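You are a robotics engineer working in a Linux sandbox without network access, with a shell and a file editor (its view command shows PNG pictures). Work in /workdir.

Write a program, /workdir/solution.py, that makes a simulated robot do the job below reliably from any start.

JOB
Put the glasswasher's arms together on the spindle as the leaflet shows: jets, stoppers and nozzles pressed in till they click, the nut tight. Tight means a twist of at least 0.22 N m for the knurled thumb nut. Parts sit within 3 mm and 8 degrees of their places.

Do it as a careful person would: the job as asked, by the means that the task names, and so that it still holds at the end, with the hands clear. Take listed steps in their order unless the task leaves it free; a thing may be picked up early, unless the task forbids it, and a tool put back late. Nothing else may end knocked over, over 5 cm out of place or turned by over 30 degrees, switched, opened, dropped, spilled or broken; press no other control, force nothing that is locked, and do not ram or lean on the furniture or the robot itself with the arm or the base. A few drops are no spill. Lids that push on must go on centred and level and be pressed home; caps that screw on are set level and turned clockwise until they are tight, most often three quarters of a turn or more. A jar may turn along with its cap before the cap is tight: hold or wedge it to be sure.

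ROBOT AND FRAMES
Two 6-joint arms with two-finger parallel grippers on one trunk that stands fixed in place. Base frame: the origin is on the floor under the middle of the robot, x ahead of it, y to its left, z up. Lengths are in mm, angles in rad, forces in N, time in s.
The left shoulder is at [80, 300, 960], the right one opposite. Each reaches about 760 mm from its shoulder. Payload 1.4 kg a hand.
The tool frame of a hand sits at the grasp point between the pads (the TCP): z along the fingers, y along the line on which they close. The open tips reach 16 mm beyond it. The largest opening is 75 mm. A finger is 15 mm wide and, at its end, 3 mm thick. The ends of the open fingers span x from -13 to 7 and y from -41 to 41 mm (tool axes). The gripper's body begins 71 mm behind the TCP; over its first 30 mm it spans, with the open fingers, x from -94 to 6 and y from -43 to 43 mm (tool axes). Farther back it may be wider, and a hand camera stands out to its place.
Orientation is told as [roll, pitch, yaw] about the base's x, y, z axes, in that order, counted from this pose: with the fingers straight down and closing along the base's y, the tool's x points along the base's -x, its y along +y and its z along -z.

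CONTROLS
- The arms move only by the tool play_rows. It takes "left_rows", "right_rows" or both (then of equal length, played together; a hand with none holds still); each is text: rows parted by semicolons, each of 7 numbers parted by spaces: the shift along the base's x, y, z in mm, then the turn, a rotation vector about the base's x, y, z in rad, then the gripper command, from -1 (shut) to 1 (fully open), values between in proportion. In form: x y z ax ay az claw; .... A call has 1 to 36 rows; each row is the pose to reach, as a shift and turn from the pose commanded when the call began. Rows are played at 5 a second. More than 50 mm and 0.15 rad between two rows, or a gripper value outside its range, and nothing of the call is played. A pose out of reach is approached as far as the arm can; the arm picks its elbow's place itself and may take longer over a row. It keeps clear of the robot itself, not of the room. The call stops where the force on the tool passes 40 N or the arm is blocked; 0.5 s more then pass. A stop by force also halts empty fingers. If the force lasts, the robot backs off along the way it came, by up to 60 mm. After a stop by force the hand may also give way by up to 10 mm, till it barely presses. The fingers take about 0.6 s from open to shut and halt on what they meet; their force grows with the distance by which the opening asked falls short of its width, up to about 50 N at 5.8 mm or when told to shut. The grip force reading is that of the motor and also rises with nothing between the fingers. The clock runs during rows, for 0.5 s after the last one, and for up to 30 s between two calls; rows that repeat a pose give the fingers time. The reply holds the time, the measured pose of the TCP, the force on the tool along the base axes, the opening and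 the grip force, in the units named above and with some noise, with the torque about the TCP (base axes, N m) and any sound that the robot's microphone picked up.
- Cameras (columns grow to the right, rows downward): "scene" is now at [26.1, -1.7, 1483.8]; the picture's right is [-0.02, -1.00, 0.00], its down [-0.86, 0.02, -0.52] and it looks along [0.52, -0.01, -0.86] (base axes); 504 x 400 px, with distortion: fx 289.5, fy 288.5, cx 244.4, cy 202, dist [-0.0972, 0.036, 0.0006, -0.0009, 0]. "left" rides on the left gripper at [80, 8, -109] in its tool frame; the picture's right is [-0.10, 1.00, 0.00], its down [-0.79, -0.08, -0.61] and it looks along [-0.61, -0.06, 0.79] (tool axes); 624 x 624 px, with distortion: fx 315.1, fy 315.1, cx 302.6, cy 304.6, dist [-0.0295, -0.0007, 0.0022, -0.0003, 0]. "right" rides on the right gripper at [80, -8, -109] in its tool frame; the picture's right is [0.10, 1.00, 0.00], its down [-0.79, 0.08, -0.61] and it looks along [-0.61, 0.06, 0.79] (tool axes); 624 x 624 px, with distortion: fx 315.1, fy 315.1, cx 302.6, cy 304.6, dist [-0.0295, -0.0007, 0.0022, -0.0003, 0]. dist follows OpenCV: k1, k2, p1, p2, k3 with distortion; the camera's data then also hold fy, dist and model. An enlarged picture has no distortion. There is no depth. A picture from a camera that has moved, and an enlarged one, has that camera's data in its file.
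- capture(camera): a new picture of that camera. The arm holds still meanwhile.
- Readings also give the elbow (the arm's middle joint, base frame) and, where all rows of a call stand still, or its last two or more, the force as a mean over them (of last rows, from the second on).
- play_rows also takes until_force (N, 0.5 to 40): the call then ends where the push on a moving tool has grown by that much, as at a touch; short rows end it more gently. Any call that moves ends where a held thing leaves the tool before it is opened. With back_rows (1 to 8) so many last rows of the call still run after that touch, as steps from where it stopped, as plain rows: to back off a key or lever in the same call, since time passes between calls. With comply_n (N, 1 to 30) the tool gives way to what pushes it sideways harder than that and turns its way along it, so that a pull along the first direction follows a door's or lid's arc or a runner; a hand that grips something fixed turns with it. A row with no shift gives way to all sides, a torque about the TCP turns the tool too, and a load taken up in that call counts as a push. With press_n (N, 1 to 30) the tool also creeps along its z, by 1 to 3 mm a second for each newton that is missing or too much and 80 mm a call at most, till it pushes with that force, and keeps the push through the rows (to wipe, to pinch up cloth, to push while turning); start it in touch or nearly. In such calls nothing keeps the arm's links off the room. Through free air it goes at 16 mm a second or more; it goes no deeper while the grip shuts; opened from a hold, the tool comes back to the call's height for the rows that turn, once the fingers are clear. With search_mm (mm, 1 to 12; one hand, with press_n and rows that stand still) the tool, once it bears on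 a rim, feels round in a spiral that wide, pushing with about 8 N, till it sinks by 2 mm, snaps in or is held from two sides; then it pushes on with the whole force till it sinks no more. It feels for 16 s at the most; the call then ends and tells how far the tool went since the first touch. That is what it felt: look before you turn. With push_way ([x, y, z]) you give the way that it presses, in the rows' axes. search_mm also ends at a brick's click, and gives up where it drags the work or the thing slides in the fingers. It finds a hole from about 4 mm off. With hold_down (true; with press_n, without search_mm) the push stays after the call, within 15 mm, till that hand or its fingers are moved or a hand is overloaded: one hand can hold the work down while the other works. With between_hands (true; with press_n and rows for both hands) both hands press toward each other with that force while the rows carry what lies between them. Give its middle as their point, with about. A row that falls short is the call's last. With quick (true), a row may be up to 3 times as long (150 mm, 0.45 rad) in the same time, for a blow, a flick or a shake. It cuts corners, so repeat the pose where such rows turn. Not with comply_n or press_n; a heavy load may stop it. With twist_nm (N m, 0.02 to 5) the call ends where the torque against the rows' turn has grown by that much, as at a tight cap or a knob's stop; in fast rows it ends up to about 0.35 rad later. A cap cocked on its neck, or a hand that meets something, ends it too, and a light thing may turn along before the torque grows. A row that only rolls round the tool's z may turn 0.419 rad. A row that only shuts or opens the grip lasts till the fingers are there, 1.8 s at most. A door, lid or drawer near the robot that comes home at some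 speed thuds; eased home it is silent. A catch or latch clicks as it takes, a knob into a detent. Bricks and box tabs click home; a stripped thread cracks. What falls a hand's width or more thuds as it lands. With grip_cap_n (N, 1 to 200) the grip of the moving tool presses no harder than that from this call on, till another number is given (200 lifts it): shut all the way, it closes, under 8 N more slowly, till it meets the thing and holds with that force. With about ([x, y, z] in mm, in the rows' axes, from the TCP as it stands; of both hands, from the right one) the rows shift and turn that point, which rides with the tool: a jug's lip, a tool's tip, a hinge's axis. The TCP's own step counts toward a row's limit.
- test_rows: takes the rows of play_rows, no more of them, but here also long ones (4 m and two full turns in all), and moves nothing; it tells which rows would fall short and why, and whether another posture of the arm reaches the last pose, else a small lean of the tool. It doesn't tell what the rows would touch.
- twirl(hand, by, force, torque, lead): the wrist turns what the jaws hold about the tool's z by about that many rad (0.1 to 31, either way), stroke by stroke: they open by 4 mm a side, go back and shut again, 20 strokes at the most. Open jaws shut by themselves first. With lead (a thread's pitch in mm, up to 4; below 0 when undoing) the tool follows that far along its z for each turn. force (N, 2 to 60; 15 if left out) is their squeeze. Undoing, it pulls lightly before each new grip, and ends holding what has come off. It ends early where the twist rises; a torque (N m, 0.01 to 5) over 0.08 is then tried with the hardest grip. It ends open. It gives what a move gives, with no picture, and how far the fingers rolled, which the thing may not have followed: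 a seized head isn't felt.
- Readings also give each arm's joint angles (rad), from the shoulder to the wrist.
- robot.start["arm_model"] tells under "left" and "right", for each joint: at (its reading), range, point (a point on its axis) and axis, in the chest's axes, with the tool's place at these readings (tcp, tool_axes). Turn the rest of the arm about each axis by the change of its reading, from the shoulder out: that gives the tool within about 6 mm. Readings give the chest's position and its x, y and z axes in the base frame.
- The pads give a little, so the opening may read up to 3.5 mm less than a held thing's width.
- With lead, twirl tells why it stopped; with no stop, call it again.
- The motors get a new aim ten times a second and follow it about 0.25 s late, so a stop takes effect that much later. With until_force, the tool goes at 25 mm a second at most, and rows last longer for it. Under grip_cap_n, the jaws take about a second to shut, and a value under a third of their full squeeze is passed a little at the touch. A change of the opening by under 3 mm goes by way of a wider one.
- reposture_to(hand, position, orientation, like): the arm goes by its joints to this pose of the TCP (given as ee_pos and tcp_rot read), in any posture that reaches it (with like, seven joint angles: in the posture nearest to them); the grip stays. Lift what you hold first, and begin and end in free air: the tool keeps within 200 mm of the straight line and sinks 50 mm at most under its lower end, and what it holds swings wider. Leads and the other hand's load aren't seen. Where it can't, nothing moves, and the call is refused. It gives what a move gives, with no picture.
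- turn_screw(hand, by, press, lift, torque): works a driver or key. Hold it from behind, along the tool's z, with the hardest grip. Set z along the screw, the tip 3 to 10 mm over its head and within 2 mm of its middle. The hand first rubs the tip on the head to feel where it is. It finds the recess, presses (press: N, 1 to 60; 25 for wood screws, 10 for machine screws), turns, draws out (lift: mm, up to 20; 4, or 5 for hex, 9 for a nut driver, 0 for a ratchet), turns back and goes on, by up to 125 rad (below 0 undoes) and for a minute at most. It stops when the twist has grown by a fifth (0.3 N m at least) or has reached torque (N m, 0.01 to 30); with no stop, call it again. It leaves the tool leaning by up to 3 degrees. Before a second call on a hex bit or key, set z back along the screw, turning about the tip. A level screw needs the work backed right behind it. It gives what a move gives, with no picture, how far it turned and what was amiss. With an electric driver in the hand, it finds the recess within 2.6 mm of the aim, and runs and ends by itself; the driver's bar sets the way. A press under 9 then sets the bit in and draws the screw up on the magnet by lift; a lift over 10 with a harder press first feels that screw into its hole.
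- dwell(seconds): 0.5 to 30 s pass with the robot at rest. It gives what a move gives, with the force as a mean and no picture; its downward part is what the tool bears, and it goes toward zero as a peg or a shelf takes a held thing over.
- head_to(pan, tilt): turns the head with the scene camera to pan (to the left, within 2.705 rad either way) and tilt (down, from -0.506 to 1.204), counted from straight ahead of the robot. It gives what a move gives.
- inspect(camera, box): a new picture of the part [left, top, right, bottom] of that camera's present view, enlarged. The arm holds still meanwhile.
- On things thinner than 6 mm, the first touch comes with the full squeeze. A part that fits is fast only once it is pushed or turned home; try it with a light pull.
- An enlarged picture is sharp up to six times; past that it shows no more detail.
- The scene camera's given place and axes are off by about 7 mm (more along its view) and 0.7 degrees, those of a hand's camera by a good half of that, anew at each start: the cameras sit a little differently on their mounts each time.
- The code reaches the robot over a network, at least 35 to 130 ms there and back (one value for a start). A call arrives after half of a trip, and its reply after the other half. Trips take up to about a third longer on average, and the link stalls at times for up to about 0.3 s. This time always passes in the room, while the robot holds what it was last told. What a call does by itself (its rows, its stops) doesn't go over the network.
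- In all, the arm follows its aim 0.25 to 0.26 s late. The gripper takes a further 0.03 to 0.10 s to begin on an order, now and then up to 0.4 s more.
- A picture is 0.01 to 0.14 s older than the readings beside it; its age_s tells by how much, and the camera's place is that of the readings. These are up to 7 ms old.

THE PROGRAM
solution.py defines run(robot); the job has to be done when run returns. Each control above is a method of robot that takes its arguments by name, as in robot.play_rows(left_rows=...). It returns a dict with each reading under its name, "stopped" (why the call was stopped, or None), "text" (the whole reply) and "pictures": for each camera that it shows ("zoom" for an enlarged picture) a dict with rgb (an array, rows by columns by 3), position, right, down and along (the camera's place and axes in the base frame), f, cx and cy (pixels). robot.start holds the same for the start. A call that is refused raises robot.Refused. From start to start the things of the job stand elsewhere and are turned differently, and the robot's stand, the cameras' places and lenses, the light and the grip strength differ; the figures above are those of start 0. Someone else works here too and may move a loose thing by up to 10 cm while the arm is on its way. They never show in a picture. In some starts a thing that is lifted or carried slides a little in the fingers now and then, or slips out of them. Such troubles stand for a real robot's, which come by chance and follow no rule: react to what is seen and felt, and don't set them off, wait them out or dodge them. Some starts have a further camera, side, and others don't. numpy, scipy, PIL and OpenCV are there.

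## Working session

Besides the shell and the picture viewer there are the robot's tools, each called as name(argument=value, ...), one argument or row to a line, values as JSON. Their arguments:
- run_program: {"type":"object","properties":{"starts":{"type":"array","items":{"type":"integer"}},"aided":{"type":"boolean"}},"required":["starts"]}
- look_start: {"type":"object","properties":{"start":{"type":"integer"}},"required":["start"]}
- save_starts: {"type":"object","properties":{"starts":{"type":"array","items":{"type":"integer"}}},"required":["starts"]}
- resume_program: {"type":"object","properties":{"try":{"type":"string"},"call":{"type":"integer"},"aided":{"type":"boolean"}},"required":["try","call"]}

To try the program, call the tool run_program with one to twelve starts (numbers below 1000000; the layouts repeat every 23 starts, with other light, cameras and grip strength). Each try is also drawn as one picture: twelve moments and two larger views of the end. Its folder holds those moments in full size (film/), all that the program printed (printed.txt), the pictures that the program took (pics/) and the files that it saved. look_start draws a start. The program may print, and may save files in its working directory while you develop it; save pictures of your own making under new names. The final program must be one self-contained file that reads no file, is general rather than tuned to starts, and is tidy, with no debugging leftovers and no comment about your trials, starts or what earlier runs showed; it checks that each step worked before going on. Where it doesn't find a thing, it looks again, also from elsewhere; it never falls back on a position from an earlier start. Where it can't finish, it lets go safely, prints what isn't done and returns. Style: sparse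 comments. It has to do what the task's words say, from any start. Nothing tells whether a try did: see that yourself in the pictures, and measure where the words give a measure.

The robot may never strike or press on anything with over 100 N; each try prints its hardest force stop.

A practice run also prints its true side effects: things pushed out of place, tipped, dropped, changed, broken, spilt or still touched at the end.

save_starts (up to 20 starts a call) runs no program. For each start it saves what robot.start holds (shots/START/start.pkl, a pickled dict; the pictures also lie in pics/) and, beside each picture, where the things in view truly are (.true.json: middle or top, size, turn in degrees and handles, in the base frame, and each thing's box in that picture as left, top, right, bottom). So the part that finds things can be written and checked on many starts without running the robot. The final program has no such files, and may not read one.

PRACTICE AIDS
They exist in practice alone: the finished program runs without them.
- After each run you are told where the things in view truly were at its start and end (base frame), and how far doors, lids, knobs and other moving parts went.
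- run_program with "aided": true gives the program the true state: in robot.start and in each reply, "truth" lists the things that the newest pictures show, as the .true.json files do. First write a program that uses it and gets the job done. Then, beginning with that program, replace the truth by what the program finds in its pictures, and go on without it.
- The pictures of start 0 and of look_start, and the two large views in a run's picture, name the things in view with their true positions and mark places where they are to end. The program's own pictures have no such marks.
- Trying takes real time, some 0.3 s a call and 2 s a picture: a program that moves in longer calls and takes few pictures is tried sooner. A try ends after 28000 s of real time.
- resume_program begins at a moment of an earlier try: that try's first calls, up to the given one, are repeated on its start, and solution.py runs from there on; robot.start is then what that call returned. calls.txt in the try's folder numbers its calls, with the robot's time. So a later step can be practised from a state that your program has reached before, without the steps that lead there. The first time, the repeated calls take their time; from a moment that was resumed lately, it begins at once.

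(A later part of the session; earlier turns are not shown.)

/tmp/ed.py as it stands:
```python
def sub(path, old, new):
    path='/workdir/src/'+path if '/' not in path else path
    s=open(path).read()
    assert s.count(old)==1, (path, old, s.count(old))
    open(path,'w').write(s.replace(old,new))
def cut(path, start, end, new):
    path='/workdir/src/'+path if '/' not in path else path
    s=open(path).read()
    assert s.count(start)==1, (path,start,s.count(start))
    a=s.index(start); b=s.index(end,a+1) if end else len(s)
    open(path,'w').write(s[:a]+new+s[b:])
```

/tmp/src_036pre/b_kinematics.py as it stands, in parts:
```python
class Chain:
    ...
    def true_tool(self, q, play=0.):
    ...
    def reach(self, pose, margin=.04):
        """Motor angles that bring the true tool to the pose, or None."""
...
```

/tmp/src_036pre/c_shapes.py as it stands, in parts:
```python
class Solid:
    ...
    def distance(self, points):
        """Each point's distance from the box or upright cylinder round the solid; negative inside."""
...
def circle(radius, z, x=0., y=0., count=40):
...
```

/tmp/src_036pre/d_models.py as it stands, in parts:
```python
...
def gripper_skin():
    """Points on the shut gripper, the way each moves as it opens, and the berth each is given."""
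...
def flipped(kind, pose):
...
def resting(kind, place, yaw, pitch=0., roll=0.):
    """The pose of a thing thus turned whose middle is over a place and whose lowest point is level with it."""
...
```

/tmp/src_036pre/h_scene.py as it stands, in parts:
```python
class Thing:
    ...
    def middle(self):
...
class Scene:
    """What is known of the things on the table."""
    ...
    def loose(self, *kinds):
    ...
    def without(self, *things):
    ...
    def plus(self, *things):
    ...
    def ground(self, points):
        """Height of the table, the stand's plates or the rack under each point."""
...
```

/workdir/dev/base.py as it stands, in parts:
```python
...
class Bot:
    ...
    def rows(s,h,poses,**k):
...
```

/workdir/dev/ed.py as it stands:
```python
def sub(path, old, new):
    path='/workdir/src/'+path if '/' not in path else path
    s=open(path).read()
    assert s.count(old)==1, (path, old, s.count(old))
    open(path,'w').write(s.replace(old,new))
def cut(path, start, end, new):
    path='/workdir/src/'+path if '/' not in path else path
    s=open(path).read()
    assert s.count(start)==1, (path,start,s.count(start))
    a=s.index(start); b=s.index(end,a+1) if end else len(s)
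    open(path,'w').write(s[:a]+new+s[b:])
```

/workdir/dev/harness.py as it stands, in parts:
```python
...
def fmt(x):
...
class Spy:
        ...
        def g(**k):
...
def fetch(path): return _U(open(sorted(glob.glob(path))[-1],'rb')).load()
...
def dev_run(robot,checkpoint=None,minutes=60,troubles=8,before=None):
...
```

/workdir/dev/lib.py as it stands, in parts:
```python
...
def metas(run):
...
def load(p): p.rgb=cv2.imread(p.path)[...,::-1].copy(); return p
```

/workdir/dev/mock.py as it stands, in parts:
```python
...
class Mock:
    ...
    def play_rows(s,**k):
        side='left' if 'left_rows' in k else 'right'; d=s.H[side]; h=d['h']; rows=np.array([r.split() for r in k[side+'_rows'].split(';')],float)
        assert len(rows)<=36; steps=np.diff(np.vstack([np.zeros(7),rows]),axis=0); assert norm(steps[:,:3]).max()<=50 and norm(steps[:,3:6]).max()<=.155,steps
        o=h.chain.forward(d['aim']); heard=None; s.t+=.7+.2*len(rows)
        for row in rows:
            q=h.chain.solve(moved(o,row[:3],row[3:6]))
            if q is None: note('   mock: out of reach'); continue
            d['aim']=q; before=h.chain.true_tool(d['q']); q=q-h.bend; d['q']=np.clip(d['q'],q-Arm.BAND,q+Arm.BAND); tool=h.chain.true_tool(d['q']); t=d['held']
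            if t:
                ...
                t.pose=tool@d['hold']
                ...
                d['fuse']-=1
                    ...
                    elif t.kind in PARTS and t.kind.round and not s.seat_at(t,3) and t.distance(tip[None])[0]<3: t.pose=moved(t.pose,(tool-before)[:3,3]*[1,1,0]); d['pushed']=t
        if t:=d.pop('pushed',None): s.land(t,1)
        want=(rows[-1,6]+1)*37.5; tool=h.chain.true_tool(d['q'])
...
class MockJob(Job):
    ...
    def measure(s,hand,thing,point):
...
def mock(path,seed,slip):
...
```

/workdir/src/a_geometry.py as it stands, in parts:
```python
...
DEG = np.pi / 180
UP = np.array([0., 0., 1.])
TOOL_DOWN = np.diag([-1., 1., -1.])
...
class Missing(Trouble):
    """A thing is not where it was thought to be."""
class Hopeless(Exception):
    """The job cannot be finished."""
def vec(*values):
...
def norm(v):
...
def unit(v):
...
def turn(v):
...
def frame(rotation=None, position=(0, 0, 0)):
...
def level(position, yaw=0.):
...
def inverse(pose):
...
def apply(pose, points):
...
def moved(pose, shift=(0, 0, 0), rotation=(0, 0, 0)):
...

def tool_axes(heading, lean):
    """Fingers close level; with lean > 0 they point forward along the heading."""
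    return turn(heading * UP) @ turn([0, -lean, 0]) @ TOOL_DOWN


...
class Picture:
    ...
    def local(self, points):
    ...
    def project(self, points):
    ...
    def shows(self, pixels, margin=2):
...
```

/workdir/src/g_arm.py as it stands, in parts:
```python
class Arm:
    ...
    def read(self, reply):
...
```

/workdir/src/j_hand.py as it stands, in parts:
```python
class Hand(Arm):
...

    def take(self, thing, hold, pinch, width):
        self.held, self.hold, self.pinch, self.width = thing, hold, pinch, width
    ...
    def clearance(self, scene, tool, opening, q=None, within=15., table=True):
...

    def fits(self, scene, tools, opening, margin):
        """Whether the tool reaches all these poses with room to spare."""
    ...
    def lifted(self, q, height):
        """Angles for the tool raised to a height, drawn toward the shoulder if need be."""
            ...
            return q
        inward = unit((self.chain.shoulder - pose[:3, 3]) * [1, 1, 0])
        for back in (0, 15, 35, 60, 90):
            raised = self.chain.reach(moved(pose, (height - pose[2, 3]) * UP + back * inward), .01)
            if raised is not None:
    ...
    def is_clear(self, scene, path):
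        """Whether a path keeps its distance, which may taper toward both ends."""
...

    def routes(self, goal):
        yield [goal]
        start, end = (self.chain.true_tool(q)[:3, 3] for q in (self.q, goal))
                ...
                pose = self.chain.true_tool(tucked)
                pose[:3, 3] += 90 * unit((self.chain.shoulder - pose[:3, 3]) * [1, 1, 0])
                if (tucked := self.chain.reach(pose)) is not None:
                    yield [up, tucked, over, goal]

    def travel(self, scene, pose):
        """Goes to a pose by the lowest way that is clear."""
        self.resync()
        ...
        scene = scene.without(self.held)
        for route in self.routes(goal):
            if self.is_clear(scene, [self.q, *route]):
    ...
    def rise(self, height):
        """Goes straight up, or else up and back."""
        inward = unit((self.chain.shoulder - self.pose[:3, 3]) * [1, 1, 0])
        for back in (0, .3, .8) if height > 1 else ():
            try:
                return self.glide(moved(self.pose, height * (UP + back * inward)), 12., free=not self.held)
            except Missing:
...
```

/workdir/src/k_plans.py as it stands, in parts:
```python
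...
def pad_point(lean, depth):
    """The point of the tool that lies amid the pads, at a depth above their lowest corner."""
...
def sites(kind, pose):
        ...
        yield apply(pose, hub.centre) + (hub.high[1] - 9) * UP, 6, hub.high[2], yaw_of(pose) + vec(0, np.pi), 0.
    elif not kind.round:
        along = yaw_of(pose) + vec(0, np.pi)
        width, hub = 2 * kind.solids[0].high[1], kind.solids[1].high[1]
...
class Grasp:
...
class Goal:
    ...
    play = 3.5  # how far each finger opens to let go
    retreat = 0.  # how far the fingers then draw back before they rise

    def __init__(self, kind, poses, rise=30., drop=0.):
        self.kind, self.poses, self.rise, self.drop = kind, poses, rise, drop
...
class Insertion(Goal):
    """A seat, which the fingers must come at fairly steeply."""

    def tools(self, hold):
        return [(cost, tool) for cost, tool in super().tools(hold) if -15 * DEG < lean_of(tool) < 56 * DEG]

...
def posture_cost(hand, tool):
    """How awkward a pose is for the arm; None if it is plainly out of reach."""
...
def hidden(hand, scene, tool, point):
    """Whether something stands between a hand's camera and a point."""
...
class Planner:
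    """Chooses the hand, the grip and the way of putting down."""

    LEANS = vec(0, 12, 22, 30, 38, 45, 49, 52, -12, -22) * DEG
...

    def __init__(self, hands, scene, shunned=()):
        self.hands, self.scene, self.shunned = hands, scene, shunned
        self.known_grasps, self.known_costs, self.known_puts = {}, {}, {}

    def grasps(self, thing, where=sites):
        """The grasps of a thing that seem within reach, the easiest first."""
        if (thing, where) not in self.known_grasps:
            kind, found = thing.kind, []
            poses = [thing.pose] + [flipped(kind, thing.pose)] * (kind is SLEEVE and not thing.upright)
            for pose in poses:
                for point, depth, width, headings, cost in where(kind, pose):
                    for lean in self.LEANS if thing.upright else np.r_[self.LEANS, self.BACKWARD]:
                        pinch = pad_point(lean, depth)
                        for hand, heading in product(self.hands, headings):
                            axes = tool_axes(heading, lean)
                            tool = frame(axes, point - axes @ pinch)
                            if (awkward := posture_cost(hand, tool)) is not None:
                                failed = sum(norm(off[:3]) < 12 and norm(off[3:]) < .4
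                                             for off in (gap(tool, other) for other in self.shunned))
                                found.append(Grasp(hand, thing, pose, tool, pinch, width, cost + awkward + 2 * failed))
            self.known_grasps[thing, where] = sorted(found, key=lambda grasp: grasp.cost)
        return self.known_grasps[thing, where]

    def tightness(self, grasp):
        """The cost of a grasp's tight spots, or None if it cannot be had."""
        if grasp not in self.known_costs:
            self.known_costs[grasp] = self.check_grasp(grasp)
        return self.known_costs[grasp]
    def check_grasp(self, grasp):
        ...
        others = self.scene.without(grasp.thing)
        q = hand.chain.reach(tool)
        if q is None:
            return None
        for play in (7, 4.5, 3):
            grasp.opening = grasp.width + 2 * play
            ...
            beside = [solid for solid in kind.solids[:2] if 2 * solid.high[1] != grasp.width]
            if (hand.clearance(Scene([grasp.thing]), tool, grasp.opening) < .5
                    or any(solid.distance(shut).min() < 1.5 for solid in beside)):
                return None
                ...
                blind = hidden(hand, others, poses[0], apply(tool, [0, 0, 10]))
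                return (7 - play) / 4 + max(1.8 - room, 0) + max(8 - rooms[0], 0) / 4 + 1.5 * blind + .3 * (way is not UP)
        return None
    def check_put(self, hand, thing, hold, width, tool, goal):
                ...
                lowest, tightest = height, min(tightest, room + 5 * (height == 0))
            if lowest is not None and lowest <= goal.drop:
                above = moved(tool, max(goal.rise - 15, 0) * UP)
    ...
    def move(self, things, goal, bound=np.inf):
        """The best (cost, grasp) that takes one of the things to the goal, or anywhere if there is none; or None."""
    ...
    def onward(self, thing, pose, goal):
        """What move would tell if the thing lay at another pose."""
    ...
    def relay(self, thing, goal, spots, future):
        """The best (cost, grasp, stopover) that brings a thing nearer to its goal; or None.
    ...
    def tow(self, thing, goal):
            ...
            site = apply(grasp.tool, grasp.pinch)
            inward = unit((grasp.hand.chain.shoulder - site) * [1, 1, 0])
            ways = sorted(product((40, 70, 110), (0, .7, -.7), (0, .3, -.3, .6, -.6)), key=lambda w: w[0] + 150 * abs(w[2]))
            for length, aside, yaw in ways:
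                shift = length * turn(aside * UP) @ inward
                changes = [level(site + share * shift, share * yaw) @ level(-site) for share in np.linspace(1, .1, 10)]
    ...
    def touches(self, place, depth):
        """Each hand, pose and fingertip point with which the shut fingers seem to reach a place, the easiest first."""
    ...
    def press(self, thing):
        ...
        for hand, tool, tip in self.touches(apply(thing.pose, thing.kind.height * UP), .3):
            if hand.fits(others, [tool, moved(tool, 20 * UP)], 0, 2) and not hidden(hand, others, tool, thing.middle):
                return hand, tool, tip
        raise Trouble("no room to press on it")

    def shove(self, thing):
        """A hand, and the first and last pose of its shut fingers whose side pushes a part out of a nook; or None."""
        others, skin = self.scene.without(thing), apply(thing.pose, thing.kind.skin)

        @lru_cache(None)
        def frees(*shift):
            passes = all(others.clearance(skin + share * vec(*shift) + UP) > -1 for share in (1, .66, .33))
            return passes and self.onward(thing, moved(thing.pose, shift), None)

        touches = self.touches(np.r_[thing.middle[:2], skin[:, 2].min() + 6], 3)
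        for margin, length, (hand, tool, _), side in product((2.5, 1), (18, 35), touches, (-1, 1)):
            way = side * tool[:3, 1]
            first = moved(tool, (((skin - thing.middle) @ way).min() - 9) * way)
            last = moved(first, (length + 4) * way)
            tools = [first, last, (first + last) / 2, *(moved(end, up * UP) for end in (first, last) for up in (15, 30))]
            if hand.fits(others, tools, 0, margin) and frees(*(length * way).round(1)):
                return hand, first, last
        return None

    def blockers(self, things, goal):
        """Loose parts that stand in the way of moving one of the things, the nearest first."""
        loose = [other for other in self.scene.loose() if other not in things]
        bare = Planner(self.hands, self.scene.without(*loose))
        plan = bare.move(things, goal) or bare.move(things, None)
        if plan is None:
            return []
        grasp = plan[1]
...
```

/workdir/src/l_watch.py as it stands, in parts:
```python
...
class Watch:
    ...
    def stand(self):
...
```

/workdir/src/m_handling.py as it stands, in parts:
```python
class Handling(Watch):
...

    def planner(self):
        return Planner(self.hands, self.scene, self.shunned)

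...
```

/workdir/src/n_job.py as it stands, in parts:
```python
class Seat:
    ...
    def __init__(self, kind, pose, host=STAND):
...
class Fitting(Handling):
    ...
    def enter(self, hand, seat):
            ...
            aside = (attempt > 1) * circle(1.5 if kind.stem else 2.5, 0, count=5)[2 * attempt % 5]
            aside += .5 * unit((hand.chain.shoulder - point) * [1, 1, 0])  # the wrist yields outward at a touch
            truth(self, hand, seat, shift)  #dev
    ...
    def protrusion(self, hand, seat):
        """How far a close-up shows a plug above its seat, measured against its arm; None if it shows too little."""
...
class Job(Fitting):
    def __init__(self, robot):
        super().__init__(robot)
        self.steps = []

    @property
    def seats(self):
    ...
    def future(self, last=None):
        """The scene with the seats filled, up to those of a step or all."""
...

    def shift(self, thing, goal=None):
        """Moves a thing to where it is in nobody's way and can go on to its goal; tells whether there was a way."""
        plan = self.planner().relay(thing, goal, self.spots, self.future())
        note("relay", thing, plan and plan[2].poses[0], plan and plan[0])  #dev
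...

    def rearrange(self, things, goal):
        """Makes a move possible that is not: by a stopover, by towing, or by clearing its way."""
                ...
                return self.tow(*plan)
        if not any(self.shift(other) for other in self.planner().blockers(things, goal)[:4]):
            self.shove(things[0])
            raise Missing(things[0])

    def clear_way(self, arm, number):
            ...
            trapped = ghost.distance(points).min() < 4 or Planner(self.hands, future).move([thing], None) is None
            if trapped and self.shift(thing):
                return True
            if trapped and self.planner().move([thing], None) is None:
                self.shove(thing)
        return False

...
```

```bash
cd /workdir; cat > /tmp/e3.py <<'EOF'
exec(open('/workdir/dev/ed.py').read())
sub('a_geometry.py','''def tool_axes(heading, lean):
    """Fingers close level; with lean > 0 they point forward along the heading."""
    return turn(heading * UP) @ turn([0, -lean, 0]) @ TOOL_DOWN''','''def tool_axes(heading, lean, roll=0.):
    """With lean > 0 the fingers point forward along the heading; without roll they close level."""
    return turn(heading * UP) @ turn([roll, 0, 0]) @ turn([0, -lean, 0]) @ TOOL_DOWN''')
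k='k_plans.py'
sub(k,'''    """Chooses the hand, the grip and the way of putting down."""
''','''    """Chooses the hand, the grip and the way of putting down. A bold one also tries crooked grips in tight spots."""
''')
sub(k,'''    def __init__(self, hands, scene, shunned=()):
        self.hands, self.scene, self.shunned = hands, scene, shunned
''','''    def __init__(self, hands, scene, shunned=(), bold=False):
        self.hands, self.scene, self.shunned, self.bold = hands, scene, shunned, bold
''')
cut(k,'''    def grasps(self, thing, where=sites):''','''    def tightness''','''    def grasps(self, thing, where=sites):
        """The grasps of a thing that seem within reach, the easiest first."""
        if (thing, where) not in self.known_grasps:
            self.known_grasps[thing, where] = sorted(self.all_grasps(thing, where), key=lambda grasp: grasp.cost)
        return self.known_grasps[thing, where]

    def all_grasps(self, thing, where):
        kind = thing.kind
        leans = self.LEANS if thing.upright else np.r_[self.LEANS, self.BACKWARD]
        rolls, offsets = (vec(-24, -12, 0, 12, 24) * DEG, (-3, 0, 3)) if self.bold and kind.round else ([0.], [0.])
        for pose in [thing.pose] + [flipped(kind, thing.pose)] * (kind is SLEEVE and not thing.upright):
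            for (point, depth, width, headings, cost), lean, offset in product(where(kind, pose), leans, offsets):
                pinch = pad_point(lean, depth) + offset * vec(-np.cos(lean), 0, np.sin(lean))
                for hand, heading, roll in product(self.hands, headings, rolls):
                    axes = tool_axes(heading, lean, roll)
                    tool = frame(axes, point - axes @ pinch)
                    if (awkward := posture_cost(hand, tool)) is not None:
                        failed = sum(norm(off[:3]) < 12 and norm(off[3:]) < .4
                                     for off in (gap(tool, other) for other in self.shunned))
                        extra = awkward + 2 * failed + abs(roll) + abs(offset) / 6
                        yield Grasp(hand, thing, pose, tool, pinch, width, cost + extra)

''')
cut(k,'''        q = hand.chain.reach(tool)
        if q is None:
            return None
        for play in (7, 4.5, 3):''','''        if not kind.round:
            points, ways, _''','''        least = -.7 if self.bold else .7
        if hand.clearance(others, tool, grasp.width + 6) < least or (q := hand.chain.reach(tool)) is None:
            return None
        for play in (7, 4.5, 3):
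            grasp.opening = grasp.width + 2 * play
            room = hand.clearance(others, tool, grasp.opening, q)
            if room > (1.4 if play > 3 else least):
                break
        else:
            return None
''')
sub(k,'''                return (7 - play) / 4 + max(1.8 - room, 0) + max(8 - rooms[0], 0) / 4 + 1.5 * blind + .3 * (way is not UP)''',
'''                cramped = max(1.8 - room, 0) * (1 + 2 * self.bold) + max(8 - rooms[0], 0) / 4
                return (7 - play) / 4 + cramped + 1.5 * blind + .3 * (way is not UP)''')
sub('m_handling.py','''    def planner(self):
        return Planner(self.hands, self.scene, self.shunned)''','''    def planner(self, bold=False):
        return Planner(self.hands, self.scene, self.shunned, bold)''')
cut(k,'''    def shove(self, thing):''','''    def blockers''','''    def shove(self, thing):
        """A hand, and the first and last pose of its shut fingers that push a part out of a nook; or None."""
        others, skin = self.scene.without(thing), apply(thing.pose, thing.kind.skin)

        @lru_cache(None)
        def frees(*shift):
            passes = all(others.clearance(skin + share * vec(*shift) + UP) > -1 for share in (1, .66, .33))
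            return passes and self.onward(thing, moved(thing.pose, shift), None)

        best = -.5, None
        for (hand, tool, _), quarter in product(self.touches(np.r_[thing.middle[:2], skin[:, 2].min() + 6], 3), range(4)):
            way = turn(quarter * np.pi / 2 * UP) @ tool[:3, 1]
            backs = (moved(tool, -back * way) for back in range(14, 50, 3))
            if hand.clearance(others, tool, 0) < best[0]:
                continue
            first = next((back for back in backs if hand.clearance(Scene([thing]), back, 0, table=False) > 2), tool)
            for length in (18, 35):
                last = moved(first, (length + 4) * way)
                tools = [first, last, (first + last) / 2, *(moved(end, up * UP) for end in (first, last) for up in (15, 30))]
                if hand.fits(others, tools, 0, best[0] + .3) and frees(*(length * way).round(1)):
                    best = min(hand.clearance(others, pose, 0) for pose in tools), (hand, first, last)
            if best[0] > 2.5:
                break
        return best[1]

''')
n='n_job.py'
sub(n,'''    def shift(self, thing, goal=None):''','''    def shift(self, thing, goal=None, bold=False):''')
sub(n,'plan = self.planner().relay(thing','plan = self.planner(bold).relay(thing')
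sub(n,'''        if not any(self.shift(other) for other in self.planner().blockers(things, goal)[:4]):
            self.shove(things[0])
            raise Missing(things[0])''','''        if any(self.shift(other) for other in self.planner().blockers(things, goal)[:4]):
            return
        if not any(self.dislodge(thing, goal) for thing in things):
            raise Missing(things[0])''')
sub(n,'''            if trapped and self.shift(thing):
                return True
            if trapped and self.planner().move([thing], None) is None:
                self.shove(thing)
''','''            if trapped and (self.shift(thing) or self.dislodge(thing)):
                return True
''')
sub(n,'''    def rearrange(self''','''    def dislodge(self, thing, goal=None):
        """Gets a part out of a tight spot with a crooked grip, or else by pushing it; tells whether there was a way."""
        return self.shift(thing, goal, bold=True) or self.shove(thing)

    def rearrange(self''')
sub('/workdir/dev/mock.py',"for row in rows:\n","for row in (rows if norm(h.bend-d.get('bend',0))<.004 else rows[-1:]):\n")
sub('/workdir/dev/mock.py',"        if t:=d.pop('pushed'","        d['bend']=h.bend\n        if t:=d.pop('pushed'")
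EOF
python3 /tmp/e3.py
cat > dev/t_drop.py <<'EOF'
# Monte Carlo: can a dropped plug be had?
exec(open('/workdir/dev/lib.py').read())
note=lambda *a:None
job=fetch(sys.argv[1]); rng=np.random.default_rng(int(sys.argv[2])); mode=sys.argv[3]
sc=job.scene.without(*job.scene.loose(BLUE,YELLOW,NOZZLE,STOPPER,WASH)).plus(Thing(WASH,job.steps[1][0].pose))
for k in range(int(sys.argv[4])):
    while True:
        if mode=='stand': c=apply(job.stand.pose,[rng.uniform(-125,125),rng.uniform(-170,170),0])
        else: c=apply(sc.of(RACK)[0].pose,[rng.uniform(-100,100),rng.uniform(-120,120),0])
        c[2]=sc.ground(c[None])[0]
        pose=resting(BLUE,c,rng.uniform(0,6.3),np.pi/2*(rng.random()<.85))
        if sc.clearance(apply(pose,BLUE.skin),table=False)>-.1 and (mode=='stand' or c[2]<745): break
    th=Thing(BLUE,pose); s=sc.plus(th); t=time.time(); r='plain'
    if not Planner(job.hands,s).move([th],None):
        b=Planner(job.hands,s,(),True).move([th],None); p=Planner(job.hands,s).shove(th)
        r=('bold %.1f '%b[0] if b else '')+('shove' if p else '') or 'NONE'
    print(r,apply(inverse((job.stand if mode=='stand' else sc.of(RACK)[0]).pose),th.middle).round(),'axis %.0f'%(np.arctan2(pose[1,2],pose[0,2])/DEG) if pose[2,2]<.7 else 'up','%.0fs'%(time.time()-t),flush=True)
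EOF
cat > /tmp/t2.py <<'EOF'
exec(open('/workdir/dev/lib.py').read())
job=fetch('runs/035_start2/keep/0112_step.pkl')
th=min(job.scene.of(BLUE),key=lambda t:norm(t.middle[:2]-[474,-50])); t=time.time()
p=job.planner(True); r=p.relay(th,None,job.spots,job.future()); g=r[1]
print(r[0],g.hand.side,fmt(g.tool),'roll',np.arcsin(g.tool[2,1])/DEG,g.pinch,g.opening,g.lift,g.hand.clearance(job.scene.without(th),g.tool,g.opening),g.hand.clearance(Scene([th]),g.tool,g.opening),time.time()-t)
print(job.planner().shove(th),time.time()-t)
EOF
(timeout 500 python3 dev/t_drop.py runs/035_start1/keep/0054_step.pkl 1 stand 60 > /tmp/o1 2>&1 &) ; python3 /tmp/t2.py; timeout 300 python3 dev/t_drop.py runs/035_start1/keep/0054_step.pkl 1 rack 20 | sort; sleep 150; grep -c plain /tmp/o1; grep -v plain /tmp/o1 | sort
```

```text
10.30848382216412 left T[474.1 -44.2 770.2] h30 l-12 roll -24.0 [ 0.3   0.   12.65] 22.0 [ 0.  0. 40.] 0.3860048976975605 0.8223949104176169 31.68693494796753
None 38.21778869628906
NONE [-10. 110.   8.] axis -16 17s
NONE [92. 54.  8.] axis -165 4s
bold 1.0  [  2. 108.  10.] up 10s
bold 6.6 shove [94. 66.  8.] axis -74 3s
bold 9.7 shove [-93. -75.   8.] axis -116 8s
plain [  10. -113.    8.] axis -88 0s
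plain [ -21. -119.    8.] axis 95 0s
plain [ -45. -118.    8.] axis -127 0s
plain [ -96. -100.    8.] axis 78 0s
plain [ 99. -62.   8.] axis 93 0s
plain [-60. 117.   8.] axis -86 0s
plain [-68. 113.   8.] axis -174 0s
plain [-87. 111.  10.] up 0s
plain [-92.   7.   8.] axis 166 0s
plain [-94.  74.  10.] up 0s
plain [-97.  -2.   8.] axis -9 0s
plain [-97. -47.   8.] axis 1 0s
shove [ 61. 111.   8.] axis 54 4s
shove [-22. 114.   8.] axis -134 17s
shove [-91. -78.   8.] axis 69 7s
34
NONE [   6. -119.   13.] axis -12 8s
NONE [  3. 153.  10.] up 17s
NONE [ 16. -38.  13.] axis -74 10s
NONE [ 2. 97. 13.] axis 106 8s
NONE [ 22. 115.  13.] axis -98 10s
NONE [ 38. -23.  13.] axis -47 10s
NONE [ 40. -87.   8.] axis -83 8s
NONE [ 43. 117.   8.] axis -21 8s
NONE [ 63. -55.   8.] axis 48 8s
NONE [ 99. -26.  13.] axis -147 5s
NONE [-13. -45.  13.] axis 40 14s
NONE [-18.  63.  13.] axis 56 15s
NONE [10. 93. 13.] axis -169 10s
NONE [107.  42.   8.] axis 42 4s
NONE [124. -87.   8.] axis 93 2s
NONE [31. 94. 10.] up 19s
NONE [43. 66.  8.] axis 59 9s
bold 10.8  [  12. -161.    8.] axis -88 8s
bold 11.2  [60. 51.  8.] axis -141 10s
bold 4.1 shove [-106.   -4.   13.] axis 77 12s
bold 4.2 shove [-47. -26.  13.] axis -61 27s
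bold 7.8  [-31. -27.  13.] axis -120 19s
bold 8.7 shove [115.  76.   8.] axis -165 6s
shove [118.  93.   8.] axis -74 3s
```

```bash
cd /workdir; cat > /tmp/e4.py <<'EOF'
exec(open('/workdir/dev/ed.py').read())
k='k_plans.py'
sub(k,'''        rolls, offsets = (vec(-24, -12, 0, 12, 24) * DEG, (-3, 0, 3)) if self.bold and kind.round else ([0.], [0.])
''','''        rolls, offsets, swivels = [0], [0], [0]
        if self.bold and kind.round and abs(thing.pose[2, 2]) > .7:
            rolls, offsets = (-24, -12, 0, 12, 24), (-3, 0, 3)
        elif self.bold and kind.round:
            rolls, swivels = (-16, 0, 16), (-28, -14, 0, 14, 28)
''')
sub(k,'''                for hand, heading, roll in product(self.hands, headings, rolls):
                    axes = tool_axes(heading, lean, roll)''','''                for hand, heading, swivel, roll in product(self.hands, headings, swivels, rolls):
                    axes = tool_axes(heading + swivel * DEG, lean, roll * DEG)''')
sub(k,'abs(roll) + abs(offset) / 6','(abs(roll) + abs(swivel)) / 40 + abs(offset) / 6')
sub(k,'''        if not kind.round:
            points, ways, _ = gripper_skin()''','''        if hand.clearance(Scene([grasp.thing]), tool, grasp.opening, table=False) < .3:
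            return None
        if not kind.round:
            points, ways, _ = gripper_skin()''')
sub(k,'''            if (hand.clearance(Scene([grasp.thing]), tool, grasp.opening) < .5
                    or any(solid.distance(shut).min() < 1.5 for solid in beside)):''','''            if any(solid.distance(shut).min() < 1.5 for solid in beside):''')
EOF
python3 /tmp/e4.py; (timeout 550 python3 dev/mock.py .1 035_start1:11 > /tmp/o1 2>&1 &) ; timeout 550 python3 dev/mock.py .1 035_start2:12; sleep 5; cat /tmp/o1; for i in 11 12; do grep -ahE "== fit|!! t|relay|mock|shove|strokes|press on" /tmp/mock_$i.log | cut -c1-90 | sed -E 's/ t[0-9]+ c/ c/; s/yaw.*//; s/\[[ 0-9.-]*\] / /; s/(Missing).*/\1/' | tr '\n' ';' | tr -s ' '; echo; done
```

```text
runs/035_start2/keep/0054_step.pkl 12 Traceback (most recent call last):
  File "/workdir/dev/mock.py", line 104, in mock
    try: job.assemble(); job.stand_back(); end='ok'
         ~~~~~~~~~~~~^^
  File "/workdir/src/n_job.py", line 430, in assemble
    self.advance(self.due)
    ~~~~~~~~~~~~^^^^^^^^^^
  File "/workdir/src/n_job.py", line 364, in advance
    hand = self.pick(plan[1])
  File "/workdir/src/m_handling.py", line 139, in pick
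    self.grip(grasp)
    ~~~~~~~~~^^^^^^^
  File "/workdir/src/m_handling.py", line 111, in grip
    hand.set_opening(grasp.opening)
    ~~~~~~~~~~~~~~~~^^^^^^^^^^^^^^^
  File "/workdir/src/g_arm.py", line 199, in set_opening
    self.send([self.aim] * 2, float(np.clip(opening / 37.5 - 1, -1, 1)), **options)
    ~~~~~~~~~^^^^^^^^^^^^^^^^^^^^^^^^^^^^^^^^^^^^^^^^^^^^^^^^^^^^^^^^^^^^^^^^^^^^^^
  File "/workdir/src/j_hand.py", line 17, in send
    stopped = super().send(aims, claw, **options)
  File "/workdir/src/g_arm.py", line 65, in send
    self.read(self.robot.play_rows(**{self.side + "_rows": text}, **options))
              ~~~~~~~~~~~~~~~~~~~~^^^^^^^^^^^^^^^^^^^^^^^^^^^^^^^^^^^^^^^^^^
  File "/workdir/dev/mock.py", line 45, in play_rows
    for row in (rows if norm(h.bend-d.get('bend',0))<.004 else rows[-1:]):
                        ~~~~^^^^^^^^^^^^^^^^^^^^^^^^
  File "/workdir/src/a_geometry.py", line 44, in norm
    return np.linalg.norm(v, axis=-1)
           ~~~~~~~~~~~~~~^^^^^^^^^^^^
    return sqrt(add.reduce(s, axis=axis, keepdims=keepdims))
                ~~~~~~~~~~^^^^^^^^^^^^^^^^^^^^^^^^^^^^^^^^^
numpy.exceptions.AxisError: axis -1 is out of bounds for array of dimension 0
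 robot 1s calls 0 cpu 5s left 18 snapped 0 turns 0.0
runs/035_start1/keep/0054_step.pkl 11 Traceback (most recent call last):
  File "/workdir/dev/mock.py", line 104, in mock
    try: job.assemble(); job.stand_back(); end='ok'
         ~~~~~~~~~~~~^^
  File "/workdir/src/n_job.py", line 430, in assemble
    self.advance(self.due)
    ~~~~~~~~~~~~^^^^^^^^^^
  File "/workdir/src/n_job.py", line 364, in advance
    hand = self.pick(plan[1])
  File "/workdir/src/m_handling.py", line 139, in pick
    self.grip(grasp)
    ~~~~~~~~~^^^^^^^
  File "/workdir/src/m_handling.py", line 111, in grip
    hand.set_opening(grasp.opening)
    ~~~~~~~~~~~~~~~~^^^^^^^^^^^^^^^
  File "/workdir/src/g_arm.py", line 199, in set_opening
    self.send([self.aim] * 2, float(np.clip(opening / 37.5 - 1, -1, 1)), **options)
    ~~~~~~~~~^^^^^^^^^^^^^^^^^^^^^^^^^^^^^^^^^^^^^^^^^^^^^^^^^^^^^^^^^^^^^^^^^^^^^^
  File "/workdir/src/j_hand.py", line 17, in send
    stopped = super().send(aims, claw, **options)
  File "/workdir/src/g_arm.py", line 65, in send
    self.read(self.robot.play_rows(**{self.side + "_rows": text}, **options))
              ~~~~~~~~~~~~~~~~~~~~^^^^^^^^^^^^^^^^^^^^^^^^^^^^^^^^^^^^^^^^^^
  File "/workdir/dev/mock.py", line 45, in play_rows
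    for row in (rows if norm(h.bend-d.get('bend',0))<.004 else rows[-1:]):
                        ~~~~^^^^^^^^^^^^^^^^^^^^^^^^
  File "/workdir/src/a_geometry.py", line 44, in norm
    return np.linalg.norm(v, axis=-1)
           ~~~~~~~~~~~~~~^^^^^^^^^^^^
    return sqrt(add.reduce(s, axis=axis, keepdims=keepdims))
                ~~~~~~~~~~^^^^^^^^^^^^^^^^^^^^^^^^^^^^^^^^^
numpy.exceptions.AxisError: axis -1 is out of bounds for array of dimension 0
 robot 1s calls 0 cpu 5s left 18 snapped 0 turns 0.0
[0 c6] == fit bush 2.55;
[0 c6] == fit bush 2.57;
```

```bash
cd /workdir; sed -i "s/norm(h.bend-d.get('bend',0))/np.linalg.norm(h.bend-d.get('bend',0))/" dev/mock.py; cat > dev/msum.sh <<'EOF'
#!/bin/bash
for i in "$@"; do grep -ahE "== fit|!! t|relay|mock|shove|strokes|press on" /tmp/mock_$i.log | cut -c1-90 | sed -E 's/^\[[0-9]+ t[0-9]+ c([0-9]+)\]/\1/; s/yaw.*//; s/ \[[ 0-9.-]*\] / /; s/(Missing).*/\1/; s/== fit //; s/press on.*/P/' | tr '\n' ';' | tr -s ' '; echo; done
EOF
chmod +x dev/msum.sh; (timeout 550 python3 dev/mock.py .1 035_start1:11 > /tmp/o1 2>&1 &) ; timeout 550 python3 dev/mock.py .1 035_start2:12 | tail -8; sleep 5; tail -8 /tmp/o1; dev/msum.sh 11 12
```

```text
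runs/035_start2/keep/0054_step.pkl 12 Hopeless('blue jet: too many tries') robot 678s calls 309 cpu 123s left 12 snapped 4 turns 0.0
runs/035_start1/keep/0054_step.pkl 11 ok robot 1264s calls 515 cpu 99s left 0 snapped 12 turns 6.3
5 bush 2.55;14 relay blue jet@[546.1 -2.6 745.2] ;23 wash arm 2.33;27 blue jet 0.76;30 blue jet 0.41;32 blue jet 0.53;34 blue jet 2.47;38 P;39 yellow jet 0.44;41 yellow jet 2.60;45 stopper 0.41;49 relay stopper@[ 632.9 -175.8 739.7] ;50 stopper 0.12;53 P;54 sleeve 0.41;60 rinse arm 1.29;62 bush 0.54;65 nut 0.81;67 !! trouble Trouble('no clear way') ~~~~~~~~~~~^^^^^^^^^^^^^^^^^^^^^^^^^^^^^;69 nut 0.45;73 strokes left 42.00 40.00 -95.00;83 nozzle 0.41;85 P;87 nozzle 2.58;91 nozzle 2.40;93 P;94 nozzle 4.26;
8 bush 2.57;17 relay blue jet@[474.1 -50. 745.2] ;43 relay blue jet@[474.1 -50. 745.2] ;50 relay yellow jet@[596.5 20.9 740.7] ;60 relay nozzle@[ 531.6 -105.3 745.3] ;69 wash arm 3.09;73 blue jet 0.41;75 blue jet 0.76;78 P;79 blue jet 0.41;81 mock: slip blue jet@[ 540.1 -167.9 753. ] ;81 !! trouble Missing;85 yellow jet 0.12;87 yellow jet 0.41;93 relay blue jet@[ 535. -225.9 740. ] ;95 mock: slip blue jet@[ 336.3 -213. 748. ] ;95 !! trouble Missing;109 relay blue jet@[ 336.3 -213. 748. ] ;110 blue jet 0.12;112 P;112 !! trouble Trouble('out of reach') ~~~~~~~~~^^^^^^;112 P;113 !! trouble Trouble('out of reach') ~~~~~~~~~^^^^^^;113 P;113 !! trouble Trouble('out of reach') ~~~~~~~~~^^^^^^;114 P;114 !! trouble Trouble('out of reach') ~~~~~~~~~^^^^^^;114 P;114 !! trouble Trouble('out of reach') ~~~~~~~~~^^^^^^;115 P;115 !! trouble Trouble('out of reach') ~~~~~~~~~^^^^^^;116 P;116 !! trouble Trouble('out of reach') ~~~~~~~~~^^^^^^;116 P;117 !! trouble Trouble('out of reach') ~~~~~~~~~^^^^^^;117 P;117 !! trouble Trouble('out of reach') ~~~~~~~~~^^^^^^;118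 P;118 !! trouble Trouble('out of reach') ~~~~~~~~~^^^^^^;118 P;118 !! trouble Trouble('out of reach') ~~~~~~~~~^^^^^^;118 P;118 !! trouble Trouble('out of reach') ~~~~~~~~~^^^^^^;119 P;119 !! trouble Trouble('out of reach') ~~~~~~~~~^^^^^^;119 P;119 !! trouble Trouble('out of reach') ~~~~~~~~~^^^^^^;120 P;120 !! trouble Trouble('out of reach') ~~~~~~~~~^^^^^^;120 P;120 !! trouble Trouble('out of reach') ~~~~~~~~~^^^^^^;
```

```bash
cd /workdir; grep -a -B8 -A6 "no clear way" /tmp/mock_11.log | cut -c1-170 | head -24; python3 - <<'EOF'
exec(open('/workdir/dev/lib.py').read())
job=fetch('runs/035_start1/keep/0054_step.pkl'); c=job.hands[0].chain; p=c.points
print(np.arcsin((p[3,2]-p[2,2])/norm(p[3]-p[2])),norm(p[2]-p[1]),norm(p[3]-p[2]),c.limits)
EOF
```

```text
[255 t613 c65] == fit nut [546.99  47.43 853.5 ] 0.81
[255 t613 c65] grip left nut@[392.   46.  740.7] yaw-0.0 tilt0.0 T[385.8  47.7 764.3] h-15 l30 open 49.60 lift [ 0.  0. 40.]
[258 t621 c66]   stage 0.55 [ 0.06  0.08 -0.  ]
[259 t623 c66]   stage 0.20 [0.16 0.21 0.  ]
[260 t625 c66]   stage 0 [-0. -0. -0.]
[260 t625 c66]   at grasp [-0. -0. -0.] [-0.01  0.03 -0.07]
[261 t626 c66]   closed 34.60 0 width 35.60
[262 t630 c66] carry T[541.5  50.6 877.1] h-30 l30 drop 0.00
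[262 t630 c67] !! trouble Trouble('no clear way') ~~~~~~~~~~~^^^^^^^^^^^^^^^^^^^^^^^^^^^^^^^^^^^^^^^^^
[262 t630 c67] !! recover Trouble no clear way
[264 t633 c67] carry T[385.7 -70.7 763.9] h-45 l29 drop 0.00
[266 t640 c68]   lower 8.00 [0.18 0.16 8.  ] [-0.01  0.01 -0.01] F [0 0 0]
[267 t642 c68]   lower -1.50 [ 0.   0.  -1.5] [-0.01  0.01 -0.05] F [0 0 0]
[268 t644 c68]   lower -5.00 [ 0.04  0.03 -5.  ] [-0.01  0.01 -0.05] F [0 0 0]
[271 t650 c69] == fit nut [546.99  47.43 853.5 ] 0.45
[271 t650 c69] grip left nut@[389.6 -75.8 740. ] yaw0.0 tilt0.0 T[386.5 -72.6 763.8] h-45 l22 open 49.60 lift [ 0.  0. 40.]
0.24005121914400987 264.01963942100997 252.2438106277337 [[-2.58  3.02]
 [-1.54  2.06]
 [ 0.03  3.05]
 [-1.54  1.54]
 [ 0.03  3.11]
 [-2.06  2.06]]
```

```bash
cd /workdir; cat > /tmp/e5.py <<'EOF'
exec(open('/workdir/dev/ed.py').read())
j='j_hand.py'
sub(j,'''    def routes(self, goal):
''','''    def way_up(self, scene, q):
        """A clear way up from these angles, which may first go aside; or None."""
        for aside in (np.zeros(3), *circle(35, 25, count=6), *circle(80, 40, count=6)):
            via = self.chain.reach(moved(self.chain.true_tool(q), aside), -.01)
            if via is not None and (top := self.lifted(via, 950)) is not None and self.is_clear(scene, [q, via, top]):
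                return [via, top]
        return None

    def routes(self, scene, goal):
''')
sub(j,'''                    yield [up, tucked, over, goal]
''','''                    yield [up, tucked, over, goal]
        if (up := self.way_up(scene, self.q)) and (down := self.way_up(scene, goal)):
            yield [*up, *down[::-1], goal]
''')
sub(j,'self.routes(goal)','self.routes(scene, goal)')
sub(j,'''    def take(self, thing''','''    def inward(self, point):
        return unit((self.chain.shoulder - point) * [1, 1, 0])

    def take(self, thing''')
sub(j,'''        inward = unit((self.chain.shoulder - pose[:3, 3]) * [1, 1, 0])
        for back in (0, 15''','''        for back in (0, 15''')
sub(j,'(height - pose[2, 3]) * UP + back * inward)','(height - pose[2, 3]) * UP + back * self.inward(pose[:3, 3]))')
sub(j,'90 * unit((self.chain.shoulder - pose[:3, 3]) * [1, 1, 0])','90 * self.inward(pose[:3, 3])')
sub(j,'''        inward = unit((self.chain.shoulder - self.pose[:3, 3]) * [1, 1, 0])
        for back in (0, .3''','''        for back in (0, .3''')
sub(j,'(UP + back * inward))','(UP + back * self.inward(self.foot)))')
sub(j,'''    def fits(self''','''    def has_spare(self, tool, length):
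        """Whether the arm could reach that much farther out."""
        return self.chain.reach(moved(tool, -length * self.inward(tool[:3, 3])), 0.) is not None

    def fits(self''')
k='k_plans.py'
sub(k,'''            inward = unit((grasp.hand.chain.shoulder - site) * [1, 1, 0])
''','')
sub(k,'turn(aside * UP) @ inward','turn(aside * UP) @ grasp.hand.inward(site)')
sub(k,'''    retreat = 0.  # how far the fingers then draw back before they rise
''','''    retreat = 0.  # how far the fingers then draw back before they rise
    spare = 0.  # how much reach the arm needs beyond it
''')
sub(k,'''which the fingers must come at fairly steeply."""
''','''which the fingers must come at fairly steeply."""

    spare = 10.
''')
sub(k,'if lowest is not None and lowest <= goal.drop:','if lowest is not None and lowest <= goal.drop and hand.has_spare(tool, goal.spare):')
sub(k,'''            if hand.fits(others, [tool, moved(tool, 20 * UP)], 0, 2) and not hidden(hand, others, tool, thing.middle):
''','''            if (hand.has_spare(tool, Insertion.spare) and hand.fits(others, [tool, moved(tool, 20 * UP)], 0, 2)
                    and not hidden(hand, others, tool, thing.middle)):
''')
sub('n_job.py','.5 * unit((hand.chain.shoulder - point) * [1, 1, 0])','.5 * hand.inward(point)')
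EOF
python3 /tmp/e5.py; (timeout 570 python3 dev/mock.py .1 035_start1:11 035_start5:15 035_start7:17 > /tmp/o1 2>&1 &) ; timeout 570 python3 dev/mock.py .1 035_start2:12 035_start3:13 035_start6:16 | tail -12; sleep 5; tail -12 /tmp/o1; dev/msum.sh 12 13 15 16 17
```

```text
runs/035_start2/keep/0054_step.pkl 12 Hopeless('blue jet: too many tries') robot 730s calls 313 cpu 419s left 11 snapped 5 turns 0.0
runs/035_start1/keep/0054_step.pkl 11 Hopeless('nozzle: too many tries') robot 1365s calls 574 cpu 376s left 1 snapped 11 turns 6.3
8 bush 2.57;17 relay blue jet@[474.1 -50. 745.2] ;42 relay blue jet@[474.1 -50. 745.2] ;51 relay yellow jet@[596.5 20.9 740.7] ;61 relay nozzle@[ 531.6 -105.3 745.3] ;68 wash arm 3.09;72 blue jet 0.41;75 blue jet 0.76;78 P;80 blue jet 0.41;83 mock: slip blue jet@[ 540.1 -167.9 753. ] ;83 !! trouble Missing;86 yellow jet 0.12;90 yellow jet 0.41;99 relay blue jet@[ 535. -225.9 740. ] ;100 mock: slip blue jet@[ 336.3 -213. 748. ] ;100 !! trouble Missing;117 relay blue jet@[ 336.3 -213. 748. ] ;119 blue jet 0.12;121 P;122 relay blue jet@[ 540.1 -167.9 753. ] ;131 relay blue jet@[ 540.1 -167.9 753. ] ;138 !! trouble Missing;139 relay blue jet@[ 540.1 -167.9 753. ] ;150 relay blue jet@[ 540.1 -167.9 753. ] ;156 !! trouble Missing;158 relay blue jet@[ 540.1 -167.9 753. ] ;167 relay blue jet@[ 540.1 -167.9 753. ] ;174 !! trouble Missing;175 relay blue jet@[ 540.1 -167.9 753. ] ;184 relay blue jet@[ 540.1 -167.9 753. ] ;190 !! trouble Missing;191 relay blue jet@[ 540.1 -167.9 753. ] ;201 relay blue jet@[ 540.1 -167.9 753. ] ;208 !! trouble Missing;209 relay blue jet@[ 540.1 -167.9 753. ] ;219 relay blue jet@[ 540.1 -167.9 753. ] ;225 !! trouble Missing;226 relay blue jet@[ 540.1 -167.9 753. ] ;235 relay blue jet@[ 540.1 -167.9 753. ] ;242 !! trouble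 Missing;243 relay blue jet@[ 540.1 -167.9 753. ] ;253 relay blue jet@[ 540.1 -167.9 753. ] ;259 !! trouble Missing;260 relay blue jet@[ 540.1 -167.9 753. ] ;269 relay blue jet@[ 540.1 -167.9 753. ] ;276 !! trouble Missing;277 relay blue jet@[ 540.1 -167.9 753. ] ;286 relay blue jet@[ 540.1 -167.9 753. ] ;293 !! trouble Missing;294 relay blue jet@[ 540.1 -167.9 753. ] ;305 relay blue jet@[ 540.1 -167.9 753. ] ;311 !! trouble Missing;312 relay blue jet@[ 540.1 -167.9 753. ] ;323 relay blue jet@[ 540.1 -167.9 753. ] ;330 !! trouble Missing;331 relay blue jet@[ 540.1 -167.9 753. ] ;340 relay blue jet@[ 540.1 -167.9 753. ] ;347 !! trouble Missing;348 relay blue jet@[ 540.1 -167.9 753. ] ;357 relay blue jet@[ 540.1 -167.9 753. ] ;364 !! trouble Missing;365 relay blue jet@[ 540.1 -167.9 753. ] ;375 relay blue jet@[ 540.1 -167.9 753. ] ;382 !! trouble Missing;383 relay blue jet@[ 540.1 -167.9 753. ] ;393 relay blue jet@[ 540.1 -167.9 753. ] ;400 !! trouble Missing;
405 bush 2.99;411 relay blue jet@[581.4 -79.7 744.9] ;418 wash arm 4.05;423 blue jet 0.76;425 P;426 blue jet 0.76;428 mock: slip blue jet@[603.2 35.5 753. ] ;428 !! trouble Missing;430 blue jet 0.76;434 P;434 blue jet 1.08;437 P;438 yellow jet 0.41;440 yellow jet 0.41;442 mock: slip yellow jet@[539.9 37.9 748. ] ;442 !! trouble Missing;444 relay blue jet@[603.2 35.5 753. ] ;450 relay blue jet@[603.2 35.5 753. ] ;452 !! trouble Missing;453 relay blue jet@[603.2 35.5 753. ] ;459 relay blue jet@[603.2 35.5 753. ] ;462 !! trouble Missing;463 relay blue jet@[603.2 35.5 753. ] ;469 relay blue jet@[603.2 35.5 753. ] ;472 !! trouble Missing;473 relay blue jet@[603.2 35.5 753. ] ;479 relay blue jet@[603.2 35.5 753. ] ;482 !! trouble Missing;484 relay blue jet@[603.2 35.5 753. ] ;489 relay blue jet@[603.2 35.5 753. ] ;492 !! trouble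 Missing;493 relay blue jet@[603.2 35.5 753. ] ;499 relay blue jet@[603.2 35.5 753. ] ;501 !! trouble Missing;502 relay blue jet@[603.2 35.5 753. ] ;508 relay blue jet@[603.2 35.5 753. ] ;511 !! trouble Missing;512 relay blue jet@[603.2 35.5 753. ] ;518 relay blue jet@[603.2 35.5 753. ] ;521 !! trouble Missing;522 relay blue jet@[603.2 35.5 753. ] ;527 relay blue jet@[603.2 35.5 753. ] ;530 !! trouble Missing;531 relay blue jet@[603.2 35.5 753. ] ;537 relay blue jet@[603.2 35.5 753. ] ;540 !! trouble Missing;541 relay blue jet@[603.2 35.5 753. ] ;
366 bush 2.99;386 relay blue jet@[ 484. -236.2 752.5] ;389 mock: slip blue jet@[ 362. -104.5 748. ] ;389 !! trouble Missing;393 wash arm 2.16;396 blue jet 0.02;399 blue jet 0.99;403 P;404 blue jet 0.99;407 yellow jet 0.00;409 yellow jet 0.77;412 P;435 relay blue jet@[ 362. -104.5 748. ] ;440 blue jet 0.08;443 P;444 stopper 0.13;446 P;447 stopper 0.15;449 mock: slip stopper@[424.2 -39.7 750.4] ;449 !! trouble Missing;514 relay stopper@[424.2 -39.7 750.4] ;524 relay stopper@[291.3 -6.4 750.4] ;526 stopper 0.12;528 P;529 sleeve 2.59;532 rinse arm 1.74;535 bush 2.59;537 nut 0.84;

grep: /tmp/mock_16.log: No such file or directory
grep: /tmp/mock_17.log: No such file or directory
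```

```bash
cd /workdir; pkill -f dev/mock.py; dev/msum.sh 11 | cut -c300-800; cat > /tmp/e6.py <<'EOF'
exec(open('/workdir/dev/ed.py').read())
n='n_job.py'
sub(n,'''        self.steps = []

''','''        self.steps, self.deadlocks = [], 0

''')
sub(n,'''        if not any(self.dislodge(thing, goal) for thing in things):
            raise Missing(things[0])''','''        if not any(self.dislodge(thing, goal) for thing in things):
            self.deadlocks += 1
            if self.deadlocks > 4:
                raise Hopeless(f"{things[0].kind.name}: no way to get at it")
            raise Missing(things[self.deadlocks % len(things)])''')
EOF
python3 /tmp/e6.py; python3 - <<'EOF'
exec(open('/workdir/dev/lib.py').read())
# crash test of protrusion/measure/measure_hold on logged close-ups
job=fetch('runs/035_start1/keep/0263_step.pkl'); M=metas('runs/035_start1')
for n,tag,p,th in M:
    if 150<n<460 and tag in('measure','aim'):
        for seat in job.seats:
            if seat.kind.stem and seat.thing and p.shows(p.project(seat.pose[:3,3]+10*UP),120) and p.local(seat.pose[:3,3])[2]>50 and n>263:
                load(p); h=[h for h in job.hands if h.side==p.side][0]; h.zoom=lambda *a:p; job.active=h
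                print(n,tag,seat.pose[:3,3],job.protrusion(h,seat))
job=fetch('runs/035_start1/keep/0157_step.pkl'); t=job.scene.loose(BLUE)[0]
for n,tag,p,th in M:
    if 157<n<166 and tag=='measure':
        load(p); h=[h for h in job.hands if h.side==p.side][0]; h.zoom=lambda *a:p; t=Thing(next(k for k in PARTS if k.name==th[0][0]),moved(th[0][1],(7,-6,0))); job.scene=job.scene.without(*job.scene.loose(t.kind)); print(job.measure(h,t,t.middle))
EOF
```

```text
4;65 nut 0.81;71 strokes left 42.00 40.00 -95.00;82 nozzle 0.41;84 mock: slip nozzle@[569.5 -6.8 752. ] ;84 !! trouble Missing;86 nozzle 1.23;90 nozzle 4.26;93 P;95 nozzle 2.40;97 relay nozzle@[569.5 -6.8 752. ] ;109 relay nozzle@[569.5 -6.8 752. ] ;114 !! trouble Missing;115 relay nozzle@[569.5 -6.8 752. ] ;126 relay nozzle@[569.5 -6.8 752. ] ;132 !! trouble Missing;133 relay nozzle@[569.5 -6.8 752. ] ;146 relay nozzle@[569.5 -6.8 752. ] ;152 !! trouble Missing;153 relay nozzle@[569.5 -6.8 752. 
[0 t0 c8]   other 0.44 0.70
[0 t0 c8] measure wash arm@[600.8 251.6 740.6] yaw-19.5 tilt0.1 0.70 [-6.36  5.74 -0.33] [ 0.01 -0.01 -0.  ] True
True
[0 t0 c14]   other 0.38 0.63
[0 t0 c14] measure wash arm@[600.3 251.3 739.6] yaw-19.5 tilt0.1 0.63 [-6.35  5.69 -0.29] [ 0.02  0.03 -0.01] True
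True
```

```bash
cd /workdir; python3 - <<'EOF'
exec(open('/workdir/dev/lib.py').read())
job=fetch('runs/035_start1/keep/0709_step.pkl'); M=metas('runs/035_start1'); k=0
for n,tag,p,th in M:
    for seat in job.seats:
        if n>200 and k<8 and seat.kind.stem and seat.thing and p.shows(p.project(seat.pose[:3,3]+10*UP),90) and 50<p.local(seat.pose[:3,3])[2]<220 and tag!='aim':
            load(p); h=[h for h in job.hands if h.side==p.side][0]; h.zoom=lambda *a:p; job.active=h; seat.clicked=None; k+=1
            print(n,tag,seat.pose[:3,3],job.protrusion(h,seat))
EOF
cat > solution.py <<'EOF'
exec(open('/workdir/dev/lib.py').read())
def run(robot):
    dev_run(robot,minutes=105,troubles=14)
EOF
rm -rf /tmp/src_036; cp -r src /tmp/src_036; free -m
```

```text
[0 t0 c3] protrusion blue jet 0.65 0.05 [ 0.01 -0.03  1.96] clicked None
230 hold [547.11  -2.57 790.9 ] None
[0 t0 c4] protrusion blue jet 0.72 0.09 [0.02 0.04 1.95] clicked None
255 hold [546.87  97.43 790.9 ] None
[0 t0 c5] protrusion blue jet 0.73 0.03 [-0.   -0.    1.87] clicked None
279 hold [547.19 -35.57 790.9 ] None
[0 t0 c7] protrusion blue jet 0.73 0.06 [-0.   -0.    0.01] clicked None
284 hold [547.19 -35.57 790.9 ] None
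[0 t0 c8] protrusion blue jet 0.72 0.03 [-0.    0.01  1.99] clicked None
289 hold [547.19 -35.57 790.9 ] None
[0 t0 c9] protrusion blue jet 0.75 0.12 [ 0.01 -0.09  1.96] clicked None
294 hold [547.19 -35.57 790.9 ] None
[0 t0 c10] protrusion blue jet 0.71 0.02 [-0.   -0.    1.96] clicked None
299 hold [547.19 -35.57 790.9 ] None
[0 t0 c11] protrusion blue jet 0.00 0.00 [0. 0. 0.] clicked None
322 hold [546.79 130.43 790.9 ] None
               total        used        free      shared  buff/cache   available
Mem:            3987         392        3561          13         258        3594
Swap:              0           0           0
```

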